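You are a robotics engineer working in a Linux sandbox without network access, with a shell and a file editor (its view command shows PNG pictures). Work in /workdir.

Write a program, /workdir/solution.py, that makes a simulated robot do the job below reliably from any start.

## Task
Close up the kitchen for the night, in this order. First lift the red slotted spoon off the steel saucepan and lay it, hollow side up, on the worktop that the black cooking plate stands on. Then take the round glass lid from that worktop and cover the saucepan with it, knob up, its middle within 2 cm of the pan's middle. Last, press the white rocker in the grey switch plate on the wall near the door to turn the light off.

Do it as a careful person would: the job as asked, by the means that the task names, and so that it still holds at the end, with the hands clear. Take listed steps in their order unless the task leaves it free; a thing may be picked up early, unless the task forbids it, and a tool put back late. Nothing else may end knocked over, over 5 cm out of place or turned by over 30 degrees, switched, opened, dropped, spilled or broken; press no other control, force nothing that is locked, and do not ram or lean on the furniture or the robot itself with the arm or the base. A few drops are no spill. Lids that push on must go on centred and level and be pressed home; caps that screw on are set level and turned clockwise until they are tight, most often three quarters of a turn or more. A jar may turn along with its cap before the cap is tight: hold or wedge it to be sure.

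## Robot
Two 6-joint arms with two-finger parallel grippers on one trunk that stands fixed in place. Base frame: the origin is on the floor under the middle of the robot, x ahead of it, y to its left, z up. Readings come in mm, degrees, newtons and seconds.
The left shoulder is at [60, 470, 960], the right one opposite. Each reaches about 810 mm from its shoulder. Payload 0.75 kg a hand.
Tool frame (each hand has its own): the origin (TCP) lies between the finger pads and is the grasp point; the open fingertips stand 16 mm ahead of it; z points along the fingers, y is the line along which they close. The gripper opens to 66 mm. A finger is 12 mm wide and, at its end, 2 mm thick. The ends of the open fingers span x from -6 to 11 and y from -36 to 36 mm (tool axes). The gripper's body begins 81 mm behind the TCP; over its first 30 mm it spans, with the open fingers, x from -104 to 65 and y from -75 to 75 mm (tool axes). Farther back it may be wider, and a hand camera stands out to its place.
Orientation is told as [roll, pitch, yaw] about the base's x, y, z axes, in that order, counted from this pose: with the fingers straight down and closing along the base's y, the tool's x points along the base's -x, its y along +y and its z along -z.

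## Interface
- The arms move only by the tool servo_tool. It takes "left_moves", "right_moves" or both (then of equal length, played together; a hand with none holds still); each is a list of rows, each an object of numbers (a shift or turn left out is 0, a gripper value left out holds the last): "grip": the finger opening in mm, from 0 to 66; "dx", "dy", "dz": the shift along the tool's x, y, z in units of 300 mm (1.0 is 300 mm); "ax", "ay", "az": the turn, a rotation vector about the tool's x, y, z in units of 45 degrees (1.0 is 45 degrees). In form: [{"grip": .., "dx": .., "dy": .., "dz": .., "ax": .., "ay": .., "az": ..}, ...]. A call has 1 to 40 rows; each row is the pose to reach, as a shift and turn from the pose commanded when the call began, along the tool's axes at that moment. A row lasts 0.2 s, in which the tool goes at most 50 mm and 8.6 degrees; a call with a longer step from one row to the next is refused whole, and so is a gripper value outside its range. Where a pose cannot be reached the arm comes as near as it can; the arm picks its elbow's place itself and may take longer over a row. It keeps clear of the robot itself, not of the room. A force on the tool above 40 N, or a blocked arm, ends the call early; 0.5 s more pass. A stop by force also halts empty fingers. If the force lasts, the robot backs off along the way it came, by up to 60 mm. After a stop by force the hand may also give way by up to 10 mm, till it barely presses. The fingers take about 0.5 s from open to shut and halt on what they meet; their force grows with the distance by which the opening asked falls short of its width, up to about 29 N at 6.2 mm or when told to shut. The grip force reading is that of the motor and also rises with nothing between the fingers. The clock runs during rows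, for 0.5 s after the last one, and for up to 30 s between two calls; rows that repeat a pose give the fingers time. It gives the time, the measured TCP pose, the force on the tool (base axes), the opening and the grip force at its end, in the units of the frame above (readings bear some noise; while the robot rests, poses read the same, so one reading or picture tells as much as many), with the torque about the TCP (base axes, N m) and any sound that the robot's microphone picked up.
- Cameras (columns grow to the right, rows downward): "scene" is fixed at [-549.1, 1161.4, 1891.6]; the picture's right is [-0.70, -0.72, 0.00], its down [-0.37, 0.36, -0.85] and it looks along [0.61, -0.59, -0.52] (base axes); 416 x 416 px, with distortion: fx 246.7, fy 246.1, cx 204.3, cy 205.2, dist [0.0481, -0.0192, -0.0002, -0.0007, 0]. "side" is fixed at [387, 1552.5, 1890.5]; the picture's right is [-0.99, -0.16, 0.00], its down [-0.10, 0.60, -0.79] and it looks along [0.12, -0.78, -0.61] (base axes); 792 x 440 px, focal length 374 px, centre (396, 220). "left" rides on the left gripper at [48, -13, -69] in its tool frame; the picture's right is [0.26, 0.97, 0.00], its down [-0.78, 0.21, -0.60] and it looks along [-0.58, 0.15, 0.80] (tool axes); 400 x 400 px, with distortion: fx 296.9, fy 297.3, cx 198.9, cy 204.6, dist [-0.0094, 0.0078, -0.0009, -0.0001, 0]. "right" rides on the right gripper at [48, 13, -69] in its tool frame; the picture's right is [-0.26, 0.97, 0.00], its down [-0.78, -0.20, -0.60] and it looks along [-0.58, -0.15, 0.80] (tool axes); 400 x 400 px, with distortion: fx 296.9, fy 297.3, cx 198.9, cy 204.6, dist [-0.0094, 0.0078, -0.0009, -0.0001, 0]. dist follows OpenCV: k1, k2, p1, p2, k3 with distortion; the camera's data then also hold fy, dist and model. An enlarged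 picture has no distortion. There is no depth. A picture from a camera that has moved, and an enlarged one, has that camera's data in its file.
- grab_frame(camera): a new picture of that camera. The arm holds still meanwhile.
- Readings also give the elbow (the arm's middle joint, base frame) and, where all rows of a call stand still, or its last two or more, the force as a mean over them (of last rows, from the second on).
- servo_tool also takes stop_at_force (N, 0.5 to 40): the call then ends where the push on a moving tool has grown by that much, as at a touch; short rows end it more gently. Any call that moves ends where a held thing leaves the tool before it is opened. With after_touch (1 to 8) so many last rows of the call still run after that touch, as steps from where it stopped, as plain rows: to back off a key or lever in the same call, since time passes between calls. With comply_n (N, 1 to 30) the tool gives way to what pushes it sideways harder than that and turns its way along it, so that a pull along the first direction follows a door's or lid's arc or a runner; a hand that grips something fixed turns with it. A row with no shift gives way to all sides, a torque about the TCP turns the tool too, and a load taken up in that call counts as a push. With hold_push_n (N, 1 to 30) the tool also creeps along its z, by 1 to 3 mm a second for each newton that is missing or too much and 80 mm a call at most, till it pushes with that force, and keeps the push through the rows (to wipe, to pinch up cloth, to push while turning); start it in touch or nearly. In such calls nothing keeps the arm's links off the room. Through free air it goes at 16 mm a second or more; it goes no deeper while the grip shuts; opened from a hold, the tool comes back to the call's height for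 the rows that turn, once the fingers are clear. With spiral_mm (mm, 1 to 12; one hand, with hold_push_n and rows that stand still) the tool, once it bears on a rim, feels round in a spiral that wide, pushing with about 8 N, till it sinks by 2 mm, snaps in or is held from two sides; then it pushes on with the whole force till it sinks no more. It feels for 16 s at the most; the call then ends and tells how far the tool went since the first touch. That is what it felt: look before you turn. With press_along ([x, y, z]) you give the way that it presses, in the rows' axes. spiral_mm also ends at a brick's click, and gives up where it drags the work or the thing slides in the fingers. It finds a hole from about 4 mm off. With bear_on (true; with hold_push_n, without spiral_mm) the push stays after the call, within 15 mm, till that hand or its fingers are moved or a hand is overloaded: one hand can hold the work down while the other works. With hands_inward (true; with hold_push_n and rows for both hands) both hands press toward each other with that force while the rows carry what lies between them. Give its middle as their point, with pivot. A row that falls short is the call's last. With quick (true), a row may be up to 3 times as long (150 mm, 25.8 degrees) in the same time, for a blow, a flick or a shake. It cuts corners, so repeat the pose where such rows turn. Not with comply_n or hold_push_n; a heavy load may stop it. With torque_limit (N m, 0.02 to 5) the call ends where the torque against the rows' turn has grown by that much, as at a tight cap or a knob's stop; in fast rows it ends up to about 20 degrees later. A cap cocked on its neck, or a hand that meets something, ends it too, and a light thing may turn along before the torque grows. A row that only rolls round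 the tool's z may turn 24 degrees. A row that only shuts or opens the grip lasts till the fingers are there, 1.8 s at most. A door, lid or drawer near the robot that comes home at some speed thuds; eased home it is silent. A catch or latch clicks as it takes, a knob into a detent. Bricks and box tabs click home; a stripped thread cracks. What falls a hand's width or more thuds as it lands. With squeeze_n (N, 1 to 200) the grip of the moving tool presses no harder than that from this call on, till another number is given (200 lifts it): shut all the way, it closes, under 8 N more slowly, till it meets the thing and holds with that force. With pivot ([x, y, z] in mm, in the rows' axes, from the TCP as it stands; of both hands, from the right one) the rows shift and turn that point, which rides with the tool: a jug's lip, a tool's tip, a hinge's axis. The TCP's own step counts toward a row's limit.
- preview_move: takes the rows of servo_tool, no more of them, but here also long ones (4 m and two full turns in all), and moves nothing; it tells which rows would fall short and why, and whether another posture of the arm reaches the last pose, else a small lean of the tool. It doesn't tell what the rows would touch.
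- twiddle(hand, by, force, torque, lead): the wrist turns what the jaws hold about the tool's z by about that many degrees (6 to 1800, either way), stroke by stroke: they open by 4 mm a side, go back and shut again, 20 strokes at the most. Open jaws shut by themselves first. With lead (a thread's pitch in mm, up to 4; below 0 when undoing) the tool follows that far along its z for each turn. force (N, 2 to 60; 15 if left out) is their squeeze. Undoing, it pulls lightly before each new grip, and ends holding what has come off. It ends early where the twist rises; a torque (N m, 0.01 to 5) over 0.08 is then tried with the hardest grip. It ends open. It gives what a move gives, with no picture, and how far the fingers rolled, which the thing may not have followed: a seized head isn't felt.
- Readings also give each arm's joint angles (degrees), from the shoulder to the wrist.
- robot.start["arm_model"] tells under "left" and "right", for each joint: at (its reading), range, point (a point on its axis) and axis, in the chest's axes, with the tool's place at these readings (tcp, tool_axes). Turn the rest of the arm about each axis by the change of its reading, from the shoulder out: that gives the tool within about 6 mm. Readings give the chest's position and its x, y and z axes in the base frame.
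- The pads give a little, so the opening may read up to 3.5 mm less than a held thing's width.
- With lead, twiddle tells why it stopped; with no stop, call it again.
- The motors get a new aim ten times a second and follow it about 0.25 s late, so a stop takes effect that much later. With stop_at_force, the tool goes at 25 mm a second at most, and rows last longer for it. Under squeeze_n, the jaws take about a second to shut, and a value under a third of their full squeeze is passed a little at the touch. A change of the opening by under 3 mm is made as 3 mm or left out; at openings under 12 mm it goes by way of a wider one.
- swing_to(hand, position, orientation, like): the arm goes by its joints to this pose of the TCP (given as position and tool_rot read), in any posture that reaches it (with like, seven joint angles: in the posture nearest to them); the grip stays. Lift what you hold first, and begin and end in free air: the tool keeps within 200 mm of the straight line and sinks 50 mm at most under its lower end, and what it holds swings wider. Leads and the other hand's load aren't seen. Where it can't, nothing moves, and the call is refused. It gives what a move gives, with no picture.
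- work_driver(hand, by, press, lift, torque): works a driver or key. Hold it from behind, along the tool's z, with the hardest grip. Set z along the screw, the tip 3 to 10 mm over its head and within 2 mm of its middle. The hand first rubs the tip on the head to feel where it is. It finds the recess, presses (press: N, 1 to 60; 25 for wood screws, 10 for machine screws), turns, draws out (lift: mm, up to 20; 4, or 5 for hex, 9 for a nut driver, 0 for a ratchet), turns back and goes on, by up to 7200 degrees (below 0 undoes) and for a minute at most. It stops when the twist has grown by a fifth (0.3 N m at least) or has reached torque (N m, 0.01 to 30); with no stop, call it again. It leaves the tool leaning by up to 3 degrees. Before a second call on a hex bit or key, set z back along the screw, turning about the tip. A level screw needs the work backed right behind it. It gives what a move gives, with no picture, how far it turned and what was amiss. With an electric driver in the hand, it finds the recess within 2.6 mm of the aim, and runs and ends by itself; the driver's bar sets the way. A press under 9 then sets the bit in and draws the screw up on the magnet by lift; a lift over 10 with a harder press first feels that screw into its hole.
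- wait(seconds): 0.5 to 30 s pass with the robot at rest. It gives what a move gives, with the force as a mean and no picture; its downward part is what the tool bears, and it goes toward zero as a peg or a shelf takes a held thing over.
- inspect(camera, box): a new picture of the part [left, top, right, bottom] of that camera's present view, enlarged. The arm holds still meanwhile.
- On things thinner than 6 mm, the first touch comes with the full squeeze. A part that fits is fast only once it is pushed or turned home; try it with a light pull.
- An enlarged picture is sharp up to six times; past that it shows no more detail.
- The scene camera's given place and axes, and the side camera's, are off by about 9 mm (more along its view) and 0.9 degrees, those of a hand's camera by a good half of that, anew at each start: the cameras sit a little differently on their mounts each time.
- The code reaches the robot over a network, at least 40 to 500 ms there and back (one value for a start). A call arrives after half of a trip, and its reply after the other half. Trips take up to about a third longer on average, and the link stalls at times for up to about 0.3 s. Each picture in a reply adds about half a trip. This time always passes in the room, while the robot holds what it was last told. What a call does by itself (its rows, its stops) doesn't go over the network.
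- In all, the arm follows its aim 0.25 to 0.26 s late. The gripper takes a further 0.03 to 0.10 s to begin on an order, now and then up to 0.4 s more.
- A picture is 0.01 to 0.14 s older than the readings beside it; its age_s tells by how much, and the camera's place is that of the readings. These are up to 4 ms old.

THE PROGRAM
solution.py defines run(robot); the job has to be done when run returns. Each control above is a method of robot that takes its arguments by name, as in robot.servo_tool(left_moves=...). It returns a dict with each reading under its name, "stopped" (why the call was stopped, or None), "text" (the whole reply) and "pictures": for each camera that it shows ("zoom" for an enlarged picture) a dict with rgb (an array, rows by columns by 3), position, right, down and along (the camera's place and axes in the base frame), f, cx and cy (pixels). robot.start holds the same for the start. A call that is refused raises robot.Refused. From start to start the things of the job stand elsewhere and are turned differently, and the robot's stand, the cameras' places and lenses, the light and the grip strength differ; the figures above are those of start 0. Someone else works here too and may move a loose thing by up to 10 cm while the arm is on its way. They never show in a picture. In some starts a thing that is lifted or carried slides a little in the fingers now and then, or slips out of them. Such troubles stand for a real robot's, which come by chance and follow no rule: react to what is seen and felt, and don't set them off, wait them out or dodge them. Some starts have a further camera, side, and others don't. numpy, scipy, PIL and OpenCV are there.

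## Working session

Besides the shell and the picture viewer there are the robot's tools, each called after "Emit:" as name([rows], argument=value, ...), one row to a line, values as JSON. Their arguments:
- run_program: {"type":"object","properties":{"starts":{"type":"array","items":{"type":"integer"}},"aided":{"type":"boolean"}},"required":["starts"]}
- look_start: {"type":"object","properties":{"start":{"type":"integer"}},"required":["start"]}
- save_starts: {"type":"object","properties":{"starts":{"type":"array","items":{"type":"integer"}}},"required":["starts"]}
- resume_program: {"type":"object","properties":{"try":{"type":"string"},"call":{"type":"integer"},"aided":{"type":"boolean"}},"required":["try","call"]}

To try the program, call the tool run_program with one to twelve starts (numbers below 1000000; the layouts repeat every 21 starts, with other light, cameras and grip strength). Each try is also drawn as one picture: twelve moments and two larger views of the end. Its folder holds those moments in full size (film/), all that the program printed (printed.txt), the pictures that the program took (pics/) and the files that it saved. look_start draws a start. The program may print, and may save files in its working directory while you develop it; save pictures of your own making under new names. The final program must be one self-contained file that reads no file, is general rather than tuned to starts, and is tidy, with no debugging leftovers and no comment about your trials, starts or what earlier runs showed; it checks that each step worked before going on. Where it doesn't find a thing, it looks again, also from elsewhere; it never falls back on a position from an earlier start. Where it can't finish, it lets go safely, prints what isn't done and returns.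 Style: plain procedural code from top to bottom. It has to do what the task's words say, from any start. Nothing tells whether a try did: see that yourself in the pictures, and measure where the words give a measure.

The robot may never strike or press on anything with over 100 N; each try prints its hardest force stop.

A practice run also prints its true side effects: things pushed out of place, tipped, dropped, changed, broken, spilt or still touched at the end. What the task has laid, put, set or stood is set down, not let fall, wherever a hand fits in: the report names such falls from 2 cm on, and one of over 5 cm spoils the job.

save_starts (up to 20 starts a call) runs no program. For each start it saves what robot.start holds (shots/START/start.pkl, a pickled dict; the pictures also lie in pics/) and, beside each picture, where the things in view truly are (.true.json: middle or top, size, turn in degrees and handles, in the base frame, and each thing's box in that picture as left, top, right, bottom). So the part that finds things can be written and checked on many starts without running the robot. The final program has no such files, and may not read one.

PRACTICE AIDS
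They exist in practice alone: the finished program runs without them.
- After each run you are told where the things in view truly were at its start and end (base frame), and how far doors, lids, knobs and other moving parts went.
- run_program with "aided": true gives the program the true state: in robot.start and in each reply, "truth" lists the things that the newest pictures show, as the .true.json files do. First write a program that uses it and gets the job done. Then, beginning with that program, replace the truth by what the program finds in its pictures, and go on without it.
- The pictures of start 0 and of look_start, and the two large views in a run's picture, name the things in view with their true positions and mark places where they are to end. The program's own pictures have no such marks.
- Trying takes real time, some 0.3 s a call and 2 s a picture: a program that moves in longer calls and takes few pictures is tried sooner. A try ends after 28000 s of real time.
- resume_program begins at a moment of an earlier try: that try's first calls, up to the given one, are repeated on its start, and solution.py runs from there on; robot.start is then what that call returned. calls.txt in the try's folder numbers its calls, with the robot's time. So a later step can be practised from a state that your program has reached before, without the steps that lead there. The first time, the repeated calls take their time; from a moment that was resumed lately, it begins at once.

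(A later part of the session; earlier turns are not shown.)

View /tmp/m.png

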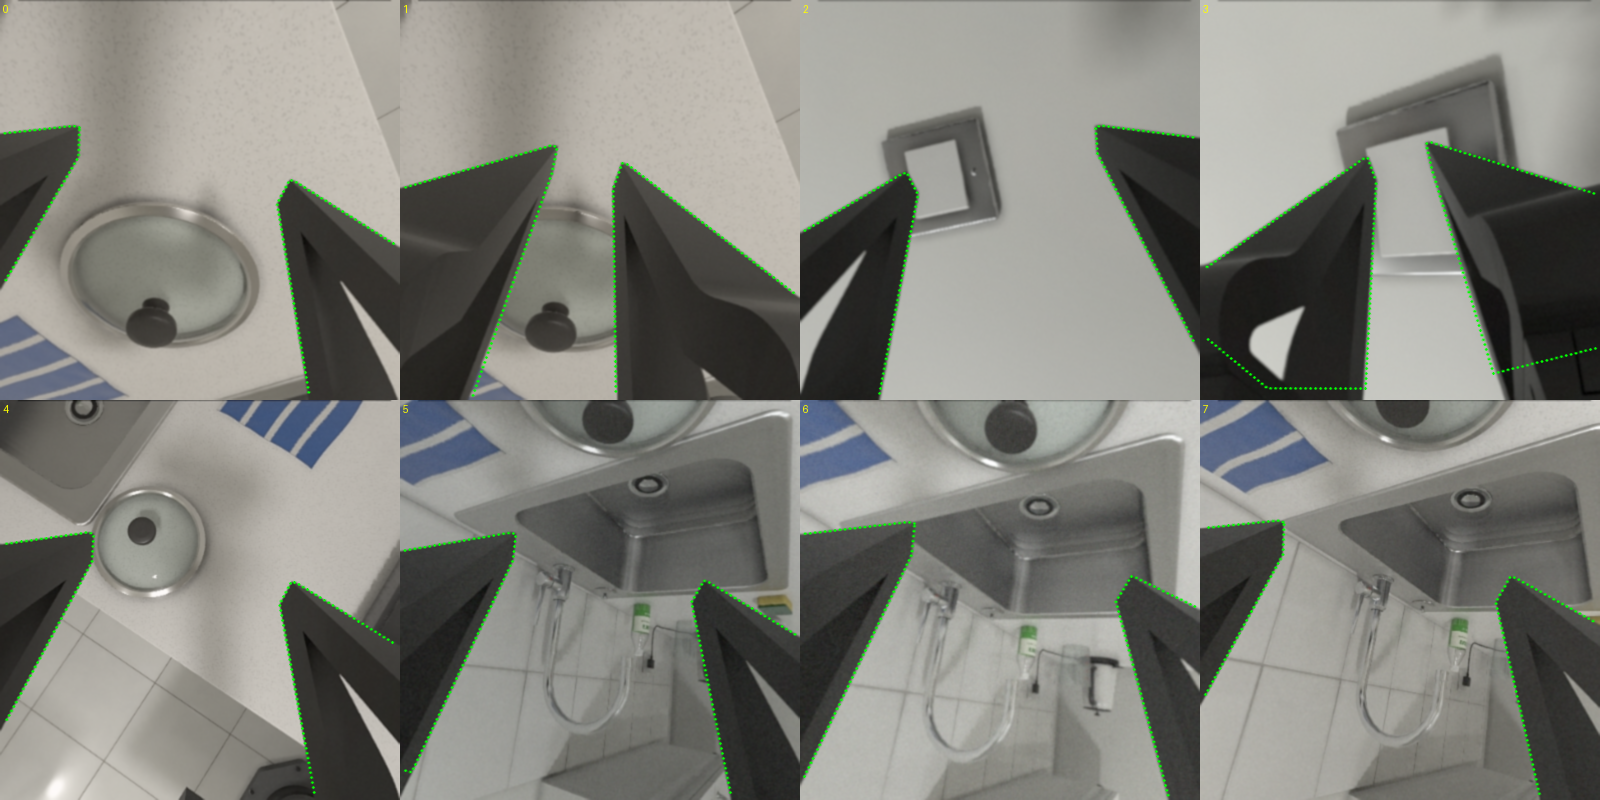

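```bash
cd /workdir; ls; ls dev runs | head -100; cat dev/kin.py; cat dev/motion.py
```

```text
dev
pics
runs
shots
solution.py
start0
dev:
a1.py
a2.py
ba.pkl
ba.py
ba2.py
common.py
core.py
dims.pkl
e1.py
e2.py
errfit.py
fing.py
kin.py
mont.py
motion.py
summ.py
t1.py
t2.py
t3.py
t4.py
util.py
vcommon.py

runs:
003_start0
004_start0
004_start2
004_start23
004_start44
005_start2
006_start2
007_start0
007_start1
007_start3
007_start4
007_start5
007_start6
007_start7
007_start8
008_start17
008_start2
009_start2
010_start17
010_start2
010_start3
011_start17
011_start2
import math
import cv2
import numpy as np
from scipy.optimize import least_squares
from scipy.spatial.transform import Rotation
DOWN = np.diag([-1.0, 1.0, -1.0])
UP = np.array([0.0, 0.0, 1.0])
HAND = np.array([[0.0, 0, 1], [0, 1, 0], [-1, 0, 0]])
def turn(axis, deg):
    i, j = [(1, 2), (2, 0), (0, 1)]['xyz'.index(axis)]
    R = np.eye(3)
    R[i, i] = R[j, j] = math.cos(math.radians(deg))
    R[j, i] = math.sin(math.radians(deg))
    R[i, j] = -R[j, i]
    return R
def spin(vector):
    return cv2.Rodrigues(np.radians(np.array(vector, float)))[0]
def unit(deg):
    return turn('z', deg)[:, 0]
def rot_of(rpy): return Rotation.from_euler('xyz', rpy, degrees=True).as_matrix() @ DOWN
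def rpy_of(R): return Rotation.from_matrix(R @ DOWN).as_euler('xyz', degrees=True)
def make_arm(start, side):
    m = start['arm_model'][side]; P = np.array(m['point']); at = np.array(m['at'])
    up = P[3]-P[1]; fore = P[5]-P[3]
    return dict(side=side, sign=m['axis'][0][2], shoulder=P[1]+np.array(start['chest position']),
        upper=np.linalg.norm(up), fore=np.linalg.norm(fore), hand=np.linalg.norm(np.array(m['tcp'])-P[5]),
        lean=np.degrees(np.arctan2(up[0], up[2]))-at[1], bend=np.degrees(np.arctan2(-fore[2], fore[0]))-at[1]-at[3],
        range=np.array(m['range']))
def fk(arm, q):
    s = arm['sign']; A = turn('z', s*q[0])
    elbow = arm['shoulder'] + arm['upper']*(A @ turn('y', q[1]+arm['lean']))[:, 2]
    F = A @ turn('y', q[1]+q[3]+arm['bend'])
    wrist = elbow + arm['fore']*F[:, 0]
    R = F @ turn('x', s*q[4]) @ turn('y', q[5]) @ turn('x', s*q[6]) @ HAND
    return wrist + arm['hand']*R[:, 2], R, elbow, wrist
def wrap(a): return (a+180.0) % 360.0 - 180.0
def ik(arm, p, R, margin=3.0):
    s = arm['sign']; w = p - arm['hand']*R[:, 2] - arm['shoulder']
    d = np.linalg.norm(w); a, b = arm['upper'], arm['fore']; out = []
    if d > a+b-1: return out
    for back in (0, 1):
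        az = wrap(np.degrees(np.arctan2(w[1], w[0])) + 180*back); r = np.hypot(w[0], w[1])*(1-2*back)
        lean = np.degrees(np.arctan2(r, w[2]) - np.arccos((a*a+d*d-b*b)/(2*a*d)))
        dip = np.degrees(np.arctan2(a*np.cos(np.radians(lean))-w[2], r-a*np.sin(np.radians(lean))))
        M = (turn('z', az) @ turn('y', dip)).T @ R @ HAND.T
        for f in (1, -1):
            q5 = f*np.degrees(np.arccos(np.clip(M[0, 0], -1, 1)))
            q4 = np.degrees(np.arctan2(f*M[1, 0], -f*M[2, 0])); q6 = np.degrees(np.arctan2(f*M[0, 1], f*M[0, 2]))
            q1 = lean-arm['lean']
            q = np.array([s*az, q1, 0, wrap(dip-arm['bend']-q1), s*q4, q5, s*q6])
            ok = (q >= arm['range'][:, 0]+margin) & (q <= arm['range'][:, 1]-margin); ok[2] = True
            if ok.all(): out.append(q)
    return out
def tool_frame(az, tilt, roll):
    return turn('z', az) @ turn('y', -tilt) @ DOWN @ turn('z', roll)
LAG = [[0.2, 1.7, 0, 0.8, 0.2, 0.5, 0.2], [-0.2, 0.3, 0, -0.1, -0.2, -0.3, -0.2], [0] * 7]
def wake(robot, side):
    arm = make_arm(robot.start, side)
    arm.update(robot=robot, off=np.zeros(7), lag=np.array(LAG), way=np.full(7, 2))
    note(arm, robot.start)
    arm['cmd'] = arm['q'].copy()
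    return arm
def note(arm, reply):
    side = arm['side']
    arm['q'] = np.array(reply[side + '_joint angles'], float)
    arm['width'] = reply[side + '_gripper_width']
    arm['force'] = np.array(reply[side + '_ft_force'], float)
    arm['reply'] = reply
def pose(arm):
    return fk(arm, arm['q'] + arm['off'])[:2]
def joints(arm):
    return arm['q'] + arm['off']
def nearest(arm, p, R, like, margin=2.0):
    found = ik(arm, p, R, margin)
    return min(found, key=lambda q: abs(q - like).max()) if found else None
def angle(A, B):
    return np.degrees(Rotation.from_matrix(A.T @ B).magnitude())
def blend(arm, a, b, step=20.0):
    (p, A), (s, B) = fk(arm, a)[:2], fk(arm, b)[:2]
    n = int(max(1, np.ceil(np.linalg.norm(s - p) / step), np.ceil(abs(b - a).max() * 4 / step)))
    return [a + (b - a) * (k + 1) / n for k in range(n)]
def line(arm, q, p, R=None, step=15.0):
    p0, R0 = fk(arm, q)[:2]
    spin = np.zeros(3) if R is None else Rotation.from_matrix(R0.T @ R).as_rotvec()
    n = int(max(1, np.ceil(np.linalg.norm(p - p0) / step), np.ceil(np.degrees(np.linalg.norm(spin)) * 5 / step)))
    out = []
    for k in range(1, n + 1):
        nxt = nearest(arm, p0 + (p - p0) * k / n, R0 @ Rotation.from_rotvec(spin * k / n).as_matrix(), q)
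        if nxt is None or abs(nxt - q).max() > 30:
            return None
        q = nxt
        out.append(q)
    return out
def send(arm, cmds, **options):
    fine, last = [], arm['cmd']
    for c in cmds:
        n = 1
        while True:
            part = [last + (c - last) * k / n for k in range(n + 1)]
            ends = [fk(arm, q)[:2] for q in part]
            if all(np.linalg.norm(b[0] - a[0]) < 44 and angle(a[1], b[1]) < 7.5 for a, b in zip(ends, ends[1:])):
                break
            n += 1
        fine += part[1:]
        last = c
    for k in range(0, len(fine), 40):
        p0, R0 = fk(arm, arm['cmd'])[:2]
        rows = []
        for c in fine[k:k + 40]:
            p, R = fk(arm, c)[:2]
            values = np.r_[R0.T @ (p - p0) / 300, Rotation.from_matrix(R0.T @ R).as_rotvec(degrees=True) / 45]
            rows.append(dict(zip(('dx', 'dy', 'dz', 'ax', 'ay', 'az'), map(float, values))))
        reply = arm['robot'].servo_tool(**{arm['side'] + '_moves': rows}, **options)
        note(arm, reply); keep('send', reply, cmd=c)
        arm['cmd'] = c
        if reply['stopped']:
            arm['cmd'], arm['way'] = arm['q'].copy(), np.full(7, 2)
            return reply['stopped']
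def follow(arm, path, free=True, **options):
    start, last, cmds = arm['q'].copy(), arm['q'].copy(), []
    lag = arm['q'] - arm['cmd']
    turned = arm['q'].copy()
    for q in path:
        q = q - arm['off']
        way = np.where(q - last > 0.1, 1, np.where(q - last < -0.1, 0, arm['way']))
        flip = way != arm['way']
        turned[flip] = last[flip]
        lag = np.where(flip, arm['lag'][way, range(7)], lag)
        last = np.where(abs(q - last) > 0.1, q, last)
        arm['way'] = way
        cmds.append(q - lag)
    stopped = send(arm, cmds, **options)
    if free and not stopped:
        for j in np.flatnonzero(abs(arm['q'] - turned) > 1.0):
            arm['lag'][arm['way'][j], j] = arm['q'][j] - arm['cmd'][j]
    return stopped
def go(arm, path, close=2.5, **options):
    stopped = follow(arm, path, **options)
    for _ in range(2):
        if stopped or np.linalg.norm(pose(arm)[0] - fk(arm, path[-1])[0]) < close:
            break
        stopped = follow(arm, path[-1:], **options)
    return stopped
def swing(arm, q):
    return follow(arm, blend(arm, joints(arm), q, 30))
def grip(arm, width, rows=3, **options):
    reply = arm['robot'].servo_tool(**{arm['side'] + '_moves': [{'grip': float(width)}] * rows}, **options)
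    note(arm, reply); keep('grip', reply)
    return arm['width']
```

```bash
cd /workdir; cat dev/core.py; cat dev/vcommon.py; cat dev/fing.py; cat dev/util.py; cat dev/common.py; cat dev/mont.py
```

```text
def make_view(arm, picture):
    K = np.array([[picture['f'], 0, picture['cx']], [0, picture.get('fy', picture['f']), picture['cy']], [0, 0, 1.0]])
    size = picture['rgb'].shape[1::-1]
    maps = cv2.initUndistortRectifyMap(K, np.array(picture.get('dist', np.zeros(5)), float), None, K, size, cv2.CV_32FC1)
    rgb = cv2.remap(picture['rgb'].astype(np.float32), *maps, cv2.INTER_LINEAR, borderMode=cv2.BORDER_REPLICATE)
    rgb = cv2.GaussianBlur(rgb, (0, 0), 0.7)
    red = (rgb[..., 0] - rgb[..., 1]) / (rgb[..., 0] + rgb[..., 1] + 40)
    R = axes_of(picture) @ arm['axes'].T
    found = ik(arm, picture['position'] - R @ arm['eye'], R, -5)
    q = min(found, key=lambda q: abs(q - arm['q']).max()) if found else arm['q'].copy()
    return dict(arm=arm, q=q, width=arm['width'], K=K, size=size, rgb=rgb, grey=np.log(rgb.mean(2) + 25), red=2 * (red - np.median(red)))
def axes_of(picture):
    U, _, V = np.linalg.svd(np.array([picture['right'], picture['down'], picture['along']], float).T)
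    return U @ V
def hand_of(view):
    return fk(view['arm'], view['q'] + view['arm']['off'])[:2]
def camera_of(view):
    p, R = hand_of(view)
    arm = view['arm']
    return p + R @ (arm['eye'] + arm['mount'][:3]), R @ spin(arm['mount'][3:]) @ arm['axes']
def project(view, camera, points):
    d = (points - camera[0]) @ camera[1]
    depth = np.maximum(d[..., 2:], 1.0)
    return d[..., :2] / depth * np.diag(view['K'])[:2] + view['K'][:2, 2], d[..., 2]
def sample(image, uv):
    uv = np.clip(uv, -9, 9999).astype(np.float32)
    return cv2.remap(image, uv[..., 0], uv[..., 1], cv2.INTER_LINEAR, borderMode=cv2.BORDER_REPLICATE)
def hull_of(view, camera, cloud):
    uv, depth = project(view, camera, cloud)
    front = np.flatnonzero(depth > 12)
    if len(front) < 3:
        return front[:0], uv[:0], depth[:0]
    order = front[cv2.convexHull(uv[front].astype(np.float32), returnPoints=False)[:, 0]]
    return order, uv[order], depth[order]
def cover(view, camera, cloud, grow=0):
    mask = np.zeros(view['grey'].shape, np.uint8)
    uv = hull_of(view, camera, cloud)[1]
    if len(uv):
        cv2.fillConvexPoly(mask, np.round(uv).astype(np.int32), 1)
    return cv2.dilate(mask, np.ones((2 * grow + 1,) * 2, np.uint8)) > 0
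def outline(view, camera, cloud, gap=5.0):
    """Points on the silhouette of a convex part: weights on the cloud, pixels and outward normals."""
    order, uv, depth = hull_of(view, camera, cloud)
    if len(order) < 3:
        return np.zeros((0, 3)), np.zeros((0, 2)), np.zeros((0, 2))
    side = np.roll(uv, -1, 0) - uv
    length = np.linalg.norm(side, axis=1) + 1e-9
    ends = np.cumsum(length)
    at = np.arange(gap / 2, ends[-1], gap)
    k = np.searchsorted(ends, at)
    nxt = (k + 1) % len(order)
    t = (at - ends[k] + length[k]) / length[k]
    pixels = uv[k] + side[k] * t[:, None]
    t = t * depth[k] / (t * depth[k] + (1 - t) * depth[nxt])
    points = cloud[order[k]] + (cloud[order[nxt]] - cloud[order[k]]) * t[:, None]
    normals = side[k][:, ::-1] * [1, -1] / length[k][:, None]
    inside = ((pixels > 4) & (pixels < np.array(view['size']) - 5)).all(1)
    return points[inside], pixels[inside], normals[inside]
def find_edges(image, uv, normals, reach, sign):
    """For each point the best edge along its normal: the distance to it, and its strength."""
    t = np.arange(-reach - 1.5, reach + 1.6, 0.5)
    spots = uv[:, None] + t[None, :, None] * normals[:, None]
    aside = (normals[:, ::-1] * [1, -1])[:, None]
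    profile = sum(sample(image, spots + k * aside) for k in (-1.5, 0, 1.5)) / 3
    slope = (profile[:, 4:] - profile[:, :-4]) / 2
    slope = slope * sign if sign else abs(slope)
    a, b, c = slope[:, :-2], slope[:, 1:-1], slope[:, 2:]
    t = t[3:-3]
    worth = np.where((b >= a) & (b > c) & (b > 0), np.sqrt(abs(b)) * np.exp(-0.5 * (t / reach) ** 2), 0)
    pick = (np.arange(len(uv)), worth.argmax(1))
    a, b, c = a[pick], b[pick], c[pick]
    shift = t[pick[1]] + 0.25 * np.clip((a - c) / np.minimum(a - 2 * b + c, -1e-9), -1, 1)
    return shift, np.where(worth[pick] > 0, b, 0)
from common import *
exec(open('/workdir/dev/core.py').read())
def arm_of(start,side):
    a=make_arm(start,side); a.update(off=np.zeros(7),mount=np.zeros(6),q=np.array(start[side+'_joint angles']),width=start[side+'_gripper_width'])
    R=rot_of(start[side+'_tool_rot']); pic=start['pictures'][side]; a['eye']=R.T@(pic['position']-np.array(start[side+'_position'])); a['axes']=R.T@axes_of(pic); return a
def show(view,sets,s=2,gamma=.7):
    im=cv2.resize((255*(np.clip(view['rgb'],0,255)/255)**gamma).astype(np.uint8),None,fx=s,fy=s,interpolation=cv2.INTER_CUBIC)
    for uv,col in sets: dots(im,uv,col,s)
    return im
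from vcommon import *
V=[]
L=load('005_start2'); a=arm_of(L[0],'left'); q=[l for l in L if l['tag']=='swing'][2]['left_joint angles']
for l in [l for l in L if l['tag']=='fingers'][:4]: a['q']=np.array(q); a['width']=l['width']; V.append(make_view(a,l['pictures']['left']))
L=load('011_start2'); b=arm_of(L[0],'right')
for k,l in enumerate([l for l in L if l['tag'] in('sw','fingers')]):
    if k in(0,1,7,8,9): b['q']=l['q']; b['width']=l['width']; V.append(make_view(b,l['pictures']['right']))
arms=[a,b]; b['mount'][:3]=[0,5,0]
for run in ('008_start17','007_start0','007_start1','007_start3','007_start4','007_start5','007_start6','007_start8'):
    L=load(run); c=arm_of(L[0],'left'); arms.append(c); ls=[l for l in L if l['tag'] in('pic','over') and l['width']>60]
    for l in (ls[1:3] if run[2]=='8' else ls[3:5]): c['q']=l['q']; c['width']=l['width']; V.append(make_view(c,l['pictures']['left']))
print([a['eye'] for a in arms])
P0=np.array([5.,14,1.5,15,18,26,0,3]); 
def cloud(P,w,sg):
    a,zt,th,b,c,d,x0,e=P
    return np.array([[s*x,sg*(w/2+x0+y),z] for s in(1,-1) for x,y,z in((a,0,zt),(a,th,zt),(b,e,-45),(c,d,-45))])
def cam(v): m=v['arm']['mount']; return v['arm']['eye']+m[:3],spin(m[3:])@v['arm']['axes']
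def obs(v,P,reach):
    out=[]
    for sg in (1,-1):
        C=cloud(P,v['width'],sg); pts,uv,n=outline(v,cam(v),C,4); k=pts[:,2]>-22; pts,uv,n=pts[k],uv[k],n[k]
        d,g=find_edges(v['grey'],uv,n,reach,1); k=g>.08
        # barycentric weights on the two nearest vertices
        W=[]
        for p in pts[k]:
            best=None
            for i in range(8):
                for j in range(i):
                    e=C[j]-C[i]; t=np.clip((p-C[i])@e/(e@e+1e-9),0,1); r=np.linalg.norm(C[i]+t*e-p)
                    if best is None or r<best[0]: best=(r,i,j,t)
            w=np.zeros(8); w[best[1]]=1-best[3]; w[best[2]]=best[3]; W.append(w)
        out.append((v,sg,np.array(W).reshape(-1,8),n[k],(uv+n*d[:,None])[k]))
    return out
P=P0.copy()
for a in arms:
    vs=[v for v in V if v['arm'] is a and v['width']>60]; a['mount'][:]=0; c,R=cam(vs[0])
    parts=[outline(vs[0],(c,R),cloud(P,66,sg)) for sg in(1,-1)]; pts=np.vstack([p[0] for p in parts]); n=np.vstack([p[2] for p in parts]); k=pts[:,2]>-22
    G=np.stack(np.meshgrid(*[np.arange(-12,13,1.5)]*3),-1).reshape(-1,3)
    uv=project(vs[0],(c,R),pts[k][None]-G[:,None])[0]; dark=cv2.GaussianBlur(np.mean([v['grey'] for v in vs],0),(0,0),2)
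    sc=(sample(dark,uv+4*n[k])-sample(dark,uv-4*n[k])).mean(1); a['mount'][:3]=G[sc.argmax()]
for reach in (12,10,8,6,4,3,3,3,3,3):
    O=sum([obs(v,P,reach) for v in V],[])
    def res(x):
        for i,a in enumerate(arms): a['mount']=x[8+6*i:14+6*i]
        r=[((project(v,cam(v),W@cloud(x[:8],v['width'],sg))[0]-e)*n).sum(1) for v,sg,W,n,e in O]; r=np.concatenate(r)
        res.med=np.median(abs(r)); s=reach/4
        return np.r_[np.sign(r)*s*np.sqrt(np.log1p((r/s)**2))/2,(x[:8]-P0)/[5,5,1,8,8,8,1,5],x[8:]/np.tile([3,3,3,.35,.35,.35],len(arms))]
    x=least_squares(res,np.r_[P,np.concatenate([a['mount'] for a in arms])],method='lm').x; res(x); P=x[:8]; print(reach,P,res.med)
print(x[8:].reshape(-1,6),x[8:].reshape(-1,6).mean(0))
mont([show(v,[(outline(v,cam(v),cloud(P,v['width'],sg))[1],(0,255,0)) for sg in(1,-1)],1) for v in [V[k] for k in (0,3,4,8,9,11,13,15)]],'/tmp/m.png',4)
import pickle, time
LOG=[]
def keep(tag,r,**kw):
    d=dict(r); d.update(kw); d['tag']=tag; LOG.append(d); return r
def dump(): pickle.dump(LOG,open('log.pkl','wb'))
def truth(r): return {t['name']:t for t in r['truth']}
import sys; sys.path.insert(0,'/workdir/dev')
from kin import *
from mont import mont
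import pickle, cv2, glob, json
np.set_printoptions(precision=2,suppress=True,linewidth=200)
def load(run): return pickle.load(open(f'/workdir/runs/{run}/log.pkl','rb'))
def truth(r): return {t['name']:t for t in r['truth']}
def pan_mid(T):
    a=np.radians(T['saucepan']['yaw']); p=np.array(T['saucepan']['centre'])-83*np.array([np.cos(a),np.sin(a),0]); p[2]=1064; return p
def cam_of(pic):
    M=np.array([pic['right'],pic['down'],pic['along']]).T; U,_,V=np.linalg.svd(M)
    return np.array(pic['position'],float),U@V
def proj(pic,c,R,P):
    d=(np.asarray(P,float)-c)@R; x=d[...,0]/d[...,2]; y=d[...,1]/d[...,2]
    k=pic.get('dist')
    if k is not None:
        r=np.minimum(x*x+y*y,2); g=1+k[0]*r+k[1]*r*r+k[4]*r**3
        x,y=x*g+2*k[2]*x*y+k[3]*(r+2*x*x), y*g+k[2]*(r+2*y*y)+2*k[3]*x*y
    return np.stack([pic['cx']+pic['f']*x,pic['cy']+pic.get('fy',pic['f'])*y],-1)
def circ(c,r,n=72):
    a=np.arange(n)*2*np.pi/n; return np.asarray(c)+r*np.stack([np.cos(a),np.sin(a),0*a],1)
def dots(im,uv,col,s=1):
    for u,v in uv:
        if abs(u)<5000 and abs(v)<5000: cv2.circle(im,(int(((u+.5)*s-.5)*16),int(((v+.5)*s-.5)*16)),12,col,-1,cv2.LINE_AA,4)
import sys
from PIL import Image, ImageDraw
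def mont(files,out,cols=4,size=None,labels=None):
    ims=[Image.open(f).convert('RGB') if isinstance(f,str) else Image.fromarray(f) for f in files]
    if size: ims=[i.resize((size,int(size*i.height/i.width)),Image.LANCZOS) for i in ims]
    w=max(i.width for i in ims);h=max(i.height for i in ims)
    rows=(len(ims)+cols-1)//cols
    M=Image.new('RGB',(w*cols,h*rows))
    for k,i in enumerate(ims):
        d=ImageDraw.Draw(i); d.text((3,3),labels[k] if labels else (files[k][-28:] if isinstance(files[k],str) else str(k)),fill=(255,255,0))
        M.paste(i,((k%cols)*w,(k//cols)*h))
    M.save(out)
if __name__=='__main__':
    mont(sys.argv[4:],sys.argv[1],int(sys.argv[2]),int(sys.argv[3]) or None)
```

```bash
cd /workdir; cat dev/a1.py; cat dev/a2.py; cat dev/t4.py
```

```text
np.set_printoptions(precision=1,suppress=True,linewidth=200)
T={}
def see(arm,tag='pic',side=True):
    r=keep(tag,arm['robot'].grab_frame(camera=arm['side']),q=arm['q'].copy(),width=arm['width']); T.update(truth(r))
def upd():
    for l in LOG[-3:]:
        if 'truth' in l: T.update(truth(l))
def say(tag,arm,name):
    upd(); t=T[name]; r=arm['reply']
    if name!='saucepan' or 1: print(tag,'tcp',pose(arm)[0],'w',arm['width'],'gf',r['left_finger_force'],'F',arm['force'],'|',t['centre'],t['yaw'],t['tilt'],t['foot_top_z'],r['stopped'] or '',[l for l in r['text'].split('\n') if 'sound' in l.lower() or 'heard' in l.lower()])
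def zoomside(robot,P,half):
    pic=robot.start['pictures']['side']; d=np.array(P)-pic['position']; z=d@pic['along']
    u=pic['cx']+pic['f']*(d@pic['right'])/z; v=pic['cy']+pic['f']*(d@pic['down'])/z; h=half*pic['f']/z
    T.update(truth(keep('zoom',robot.inspect(camera='side',box=[int(max(0,u-h*1.8)),int(max(0,v-h)),int(min(792,u+h*1.8)),int(min(440,v+h))]))))
UP=np.array([0,0,1.])
def unit(a): return np.array([np.cos(np.radians(a)),np.sin(np.radians(a)),0])
def cost_q(q): return abs(q[4])*.02+max(0,abs(q[6])-150)*.2+max(0,25-abs(q[5]))*.1+max(0,35-q[3])*.3
def spoon_plan(L,S):
    t=T['slotted spoon']; c=np.array(t['centre']); yaw=t['yaw']; best=None
    for s in S:
        for flip in (0,180):
            for tilt in range(-30,41,10):
                for side in range(-30,31,10):
                    R=turn('z',yaw+flip)@turn('y',-tilt)@turn('x',side)@DOWN
                    p=c+s*unit(yaw); p[2]=1073; p=p-R[:,2]*7
                    for q in ik(L,p,R,5):
                        if abs(q[0])>90: continue
                        pre=line(L,q,p-R[:,2]*30+UP*10-unit(-q[0])*20)
                        if pre is None: continue
                        k=abs(tilt)*.05+abs(side)*.3+cost_q(q)+cost_q(pre[-1])+S.index(s)*3
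                        if best is None or k<best[0]: best=(k,s,flip,tilt,side,q,pre)
    return best
def do_spoon(L,S):
    k,s,flip,tilt,side,q,pre=spoon_plan(L,S); print('spoon plan',s,flip,tilt,side,q)
    p,R=fk(L,q)[:2]
    high=nearest(L,p-unit(-q[0])*110+UP*90,R,q)
    swing(L,high); see(L); say('high',L,'slotted spoon')
    k,s,flip,tilt,side,q,pre=spoon_plan(L,S); p,R=fk(L,q)[:2]
    go(L,blend(L,joints(L),pre[-1])); see(L); say('pre',L,'slotted spoon')
    k,s,flip,tilt,side,q2,pre=spoon_plan(L,S)
    if abs(q2-q).max()>2:
        print('moved'); q=q2; p,R=fk(L,q)[:2]; go(L,blend(L,joints(L),pre[-1])); see(L); say('pre',L,'slotted spoon')
    grip(L,46)
    go(L,line(L,joints(L),p,R,8)); see(L); say('at',L,'slotted spoon')
    grip(L,0,5); see(L); say('shut',L,'slotted spoon'); zoomside(L['robot'],p,150)
    go(L,line(L,joints(L),p+UP*35-unit(-q[0])*15,R,8)); see(L); say('lift',L,'slotted spoon')
    pl=np.array(T['induction plate']['centre']); best=None; lid=np.array(T['saucepan lid']['centre'])
    for x in range(-130,140,20):
      for y in range(195,560,20):
        for yaw in range(0,360,15):
            c=np.array([pl[0]+x,pl[1]+y,919.]); P=c+np.outer(np.linspace(-162,162,12),unit(yaw))
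            cl=min((np.linalg.norm((P-lid)[:,:2],axis=1)-90).min(),(P[:,1]-pl[1]-145).min(),(pl[1]+590-P[:,1]).min(),(P[:,0]-pl[0]+285).min(),np.maximum(pl[0]+40-P[:,0],pl[1]+310-P[:,1]).min(),(pl[0]+190-P[:,0]).min())
            if cl<45: continue
            R2=turn('z',yaw+flip)@turn('y',-tilt)@turn('x',side/2)@DOWN; p2=c+s*unit(yaw)-R2[:,2]*7
            g=nearest(L,p2,R2,q,5); g2=nearest(L,p2+UP*200-unit(-q[0])*30,R2,q,5)
            if g is None or g2 is None or abs(g-g2).max()>60: continue
            k=-min(cl,80)*.1+abs(g2-q).max()*.03+cost_q(g)+cost_q(g2)-min(p2[1]-pl[1]-145,100)*.1
            if best is None or k<best[0]: best=(k,x,y,yaw,cl,g,g2)
    k,x,y,yaw,cl,g,g2=best; print('place',x,y,yaw,cl,g)
    p2,R2=fk(L,g)[:2]
    go(L,blend(L,joints(L),g2),close=8); see(L); say('over',L,'slotted spoon')
    go(L,line(L,joints(L),p2+UP*25,R2)); see(L); say('low',L,'slotted spoon')
    for h in (10,3,-4):
        follow(L,line(L,joints(L),p2+UP*h,R2,5),free=False); see(L); say('h%d'%h,L,'slotted spoon')
    zoomside(L['robot'],p2,150)
    grip(L,36,5); see(L); say('open',L,'slotted spoon')
    go(L,line(L,joints(L),p2+UP*80,R2),close=8); grip(L,66); go(L,line(L,joints(L),fk(L,g2)[0],R2),close=8); see(L); say('away',L,'slotted spoon')
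def lid_plan(L,roll):
    t=T['saucepan']; pan=np.array(t['centre'])-83*unit(t['yaw']); pan[2]=1106; lid=np.array(T['saucepan lid']['handles'][0])
    for tilt in range(20,70,5):
        out=[]
        for P in (lid,pan):
            d=P-L['shoulder']; az=np.degrees(np.arctan2(d[1],d[0]))
            best=None
            for da in ((0,) if roll==0 else (-25,-15,15,25)):
                R=tool_frame(az+da,tilt,roll); 
                for q in ik(L,P-R[:,2]*3,R,4):
                    if abs(q[0])>90 or q[3]<28 or abs(q[4])>100 or (out and abs(q[6]-out[0][6])>100): continue
                    if line(L,q,P+UP*40-unit(az)*15) is None: continue
                    if best is None or cost_q(q)<cost_q(best): best=q
            if best is None: break
            out.append(best)
        if len(out)==2: return tilt,out[0],out[1]
def do_lid(L,roll):
    tilt,q,g=lid_plan(L,roll); print('lid plan',tilt,q,g)
    p,R=fk(L,q)[:2]
    swing(L,nearest(L,p-unit(-q[0])*100+UP*170,R,q)); see(L); say('high',L,'saucepan lid')
    tilt,q,g=lid_plan(L,roll); p,R=fk(L,q)[:2]
    go(L,line(L,joints(L),p-R[:,2]*60,R)); see(L); say('pre',L,'saucepan lid')
    tilt,q2,g=lid_plan(L,roll)
    if abs(q2-q).max()>2:
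        print('moved'); q=q2; p,R=fk(L,q)[:2]; go(L,line(L,joints(L),p-R[:,2]*60,R)); see(L); say('pre',L,'saucepan lid')
    go(L,line(L,joints(L),p,R,8)); see(L); say('at',L,'saucepan lid')
    grip(L,0,5); see(L); say('shut',L,'saucepan lid'); zoomside(L['robot'],p,150)
    go(L,line(L,joints(L),p+UP*30,R,8)); see(L); say('lift',L,'saucepan lid')
    p2,R2=fk(L,g)[:2]
    go(L,line(L,joints(L),np.r_[(p-unit(-q[0])*70)[:2],p2[2]+60],R),close=8); see(L); say('up',L,'saucepan lid')
    go(L,blend(L,joints(L),nearest(L,p2+UP*70-unit(-g[0])*120,R2,g)),close=8); see(L); say('before',L,'saucepan lid'); say('  ',L,'saucepan')
    go(L,line(L,joints(L),p2+UP*35-unit(-g[0])*10,R2)); see(L); say('over',L,'saucepan lid'); say('  ',L,'saucepan')
    for h in (15,7,0):
        follow(L,line(L,joints(L),p2+UP*h,R2,5),free=False); see(L); say('h%d'%h,L,'saucepan lid')
    zoomside(L['robot'],p2,150)
    grip(L,66,5); see(L); say('open',L,'saucepan lid')
    go(L,line(L,joints(L),p2+UP*35-unit(-g[0])*30,R2),close=8); go(L,line(L,joints(L),p2+UP*100-unit(-g[0])*150,R2),close=8); see(L); say('away',L,'saucepan lid')
    t=T['saucepan']; print('pan',np.array(t['centre'])-83*unit(t['yaw']))
def run(robot):
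    keep('start',robot.start); T.update(truth(robot.start)); L=wake(robot,'left')
    try:
        swing(L,nearest(L,np.array([330.,470,1230]),tool_frame(0,20,0),joints(L)))
        do_spoon(L,SPOON_S); do_lid(L,LID_ROLL)
        print(L['lag'])
    except Exception as e:
        import traceback; traceback.print_exc()
    dump()
SPOON_S=[-25,0,20,45]; LID_ROLL=0
np.set_printoptions(precision=1,suppress=True,linewidth=200)
T={}
def see(arm,tag='pic',side=True):
    r=keep(tag,arm['robot'].grab_frame(camera=arm['side']),q=arm['q'].copy(),width=arm['width']); T.update(truth(r))
def upd():
    for l in LOG[-3:]:
        if 'truth' in l: T.update(truth(l))
def say(tag,arm,name):
    upd(); t=T[name]; r=arm['reply']
    if name!='saucepan' or 1: print(tag,'tcp',pose(arm)[0],'w',arm['width'],'gf',r['left_finger_force'],'F',arm['force'],'|',t['centre'],t['yaw'],t['tilt'],t['foot_top_z'],r['stopped'] or '',[l for l in r['text'].split('\n') if 'sound' in l.lower() or 'heard' in l.lower()])
def zoomside(robot,P,half):
    pic=robot.start['pictures']['side']; d=np.array(P)-pic['position']; z=d@pic['along']
    u=pic['cx']+pic['f']*(d@pic['right'])/z; v=pic['cy']+pic['f']*(d@pic['down'])/z; h=half*pic['f']/z
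    T.update(truth(keep('zoom',robot.inspect(camera='side',box=[int(max(0,u-h*1.8)),int(max(0,v-h)),int(min(792,u+h*1.8)),int(min(440,v+h))]))))
UP=np.array([0,0,1.])
def unit(a): return np.array([np.cos(np.radians(a)),np.sin(np.radians(a)),0])

def plane_q(arm,az,r,z,tilt,roll=0):
    p=arm['shoulder']*[1,1,0]+unit(az)*r+UP*z
    return nearest(arm,p,tool_frame(az,tilt,roll),np.array([arm['sign']*az,-50,0,130,0,60,0]))
def run(robot):
    keep('start',robot.start); T.update(truth(robot.start)); L=wake(robot,'left'); R=wake(robot,'right')
    try:
        sw=np.array(T['light switch rocker']['handles'][0]); d=sw-R['shoulder']; az=np.degrees(np.arctan2(d[1],d[0])); r=np.hypot(d[0],d[1])
        for a,rr,t in ((0,30,55),(-90,30,55)):
            swing(R,plane_q(R,a,rr,1270,t)); print(R['q'],R['q']-R['cmd'])
        see(R,'sw')
        for da,back,z,t in ((0,100,1240,60),(12,120,1270,50),(-12,120,1210,70),(0,140,1330,40),(0,70,1260,45),(0,50,1243,60)):
            swing(R,plane_q(R,az+da,r-back,z,t)); see(R,'sw')
        for g in (50,35,20,0): grip(R,g); see(R,'fingers')
        go(R,blend(R,joints(R),plane_q(R,az,r-28,1241,60))); see(R,'press')
        follow(R,blend(R,joints(R),plane_q(R,az,r-2,1241,60),2),free=False,stop_at_force=12); rp=R['reply']; see(R,'press')
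        print(pose(R)[0]-sw,R['force'],T['light switch rocker']['now'],[l for l in rp['text'].split('\n') if not l.startswith(('left','right','chest'))],[k for k in rp if not k.startswith(('left','right','chest'))])
        go(R,blend(R,joints(R),plane_q(R,az,r-50,1243,60))); grip(R,66); see(R,'sw')
        swing(R,plane_q(R,-90,30,1270,55)); see(R,'sw'); keep('pic',robot.grab_frame(camera='scene'))
    except Exception as e:
        import traceback; traceback.print_exc()
    dump()
from common import *
np.set_printoptions(precision=0)
st=pickle.load(open('/workdir/shots/0/start.pkl','rb')); arm=make_arm(st,'right')
HB=np.array([[0,0,-25,16],[0,20,-60,25],[0,-20,-60,25],[0,50,-100,30],[0,-50,-100,30],[35,0,-100,32],[48,13,-75,18],[-78,0,-100,30],[-85,0,-135,32],[0,0,-150,40],[0,0,-200,45]],float)
for sx in (0,50,100):
  for sy in (-635,-685,-735):
    res=[]
    for az in range(-140,-39,5):
      for tilt in range(50,131,10):
        R=tool_frame(az,tilt,0); ok=True; qs=[]
        for back in (0,40,90):
            tip=np.array([sx,sy,1227.])+back*(np.array([0,.5,0])-.5*R[:,2]); p=tip-16*R[:,2]
            c=[q for q in ik(arm,p,R,4) if abs(q[0])<120 and q[5]>20 and abs(q[4])<130]
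            if qs: c=[q for q in c if abs(q-qs[-1]).max()<45]
            if not c: ok=False; break
            qs.append(min(c,key=lambda q:abs(q[0])))
        if not ok: continue
        m=1e9; rr=[]
        for q in qs:
            p,R,e,w=fk(arm,q); r=(w-arm['shoulder'])[:2]@[np.cos(np.radians(q[0])),np.sin(np.radians(q[0]))]; rr.append(r)
            m=min(m,((p+HB[:,:3]@R.T)[:,1]-HB[:,3]-(sy-8)).min()*4,e[1]-45-sy,abs(r),(126-q[5])*6)
        res.append((m,az,tilt,np.array(rr),qs[0],qs[-1]))
    for sg in (1,-1):
        c=[r for r in res if np.sign(r[3][0])==sg]
        if c: print(sx,sy,*max(c,key=lambda r:min(r[0],70)-.3*abs(r[1]+90)-.1*abs(r[2]-60)))
```

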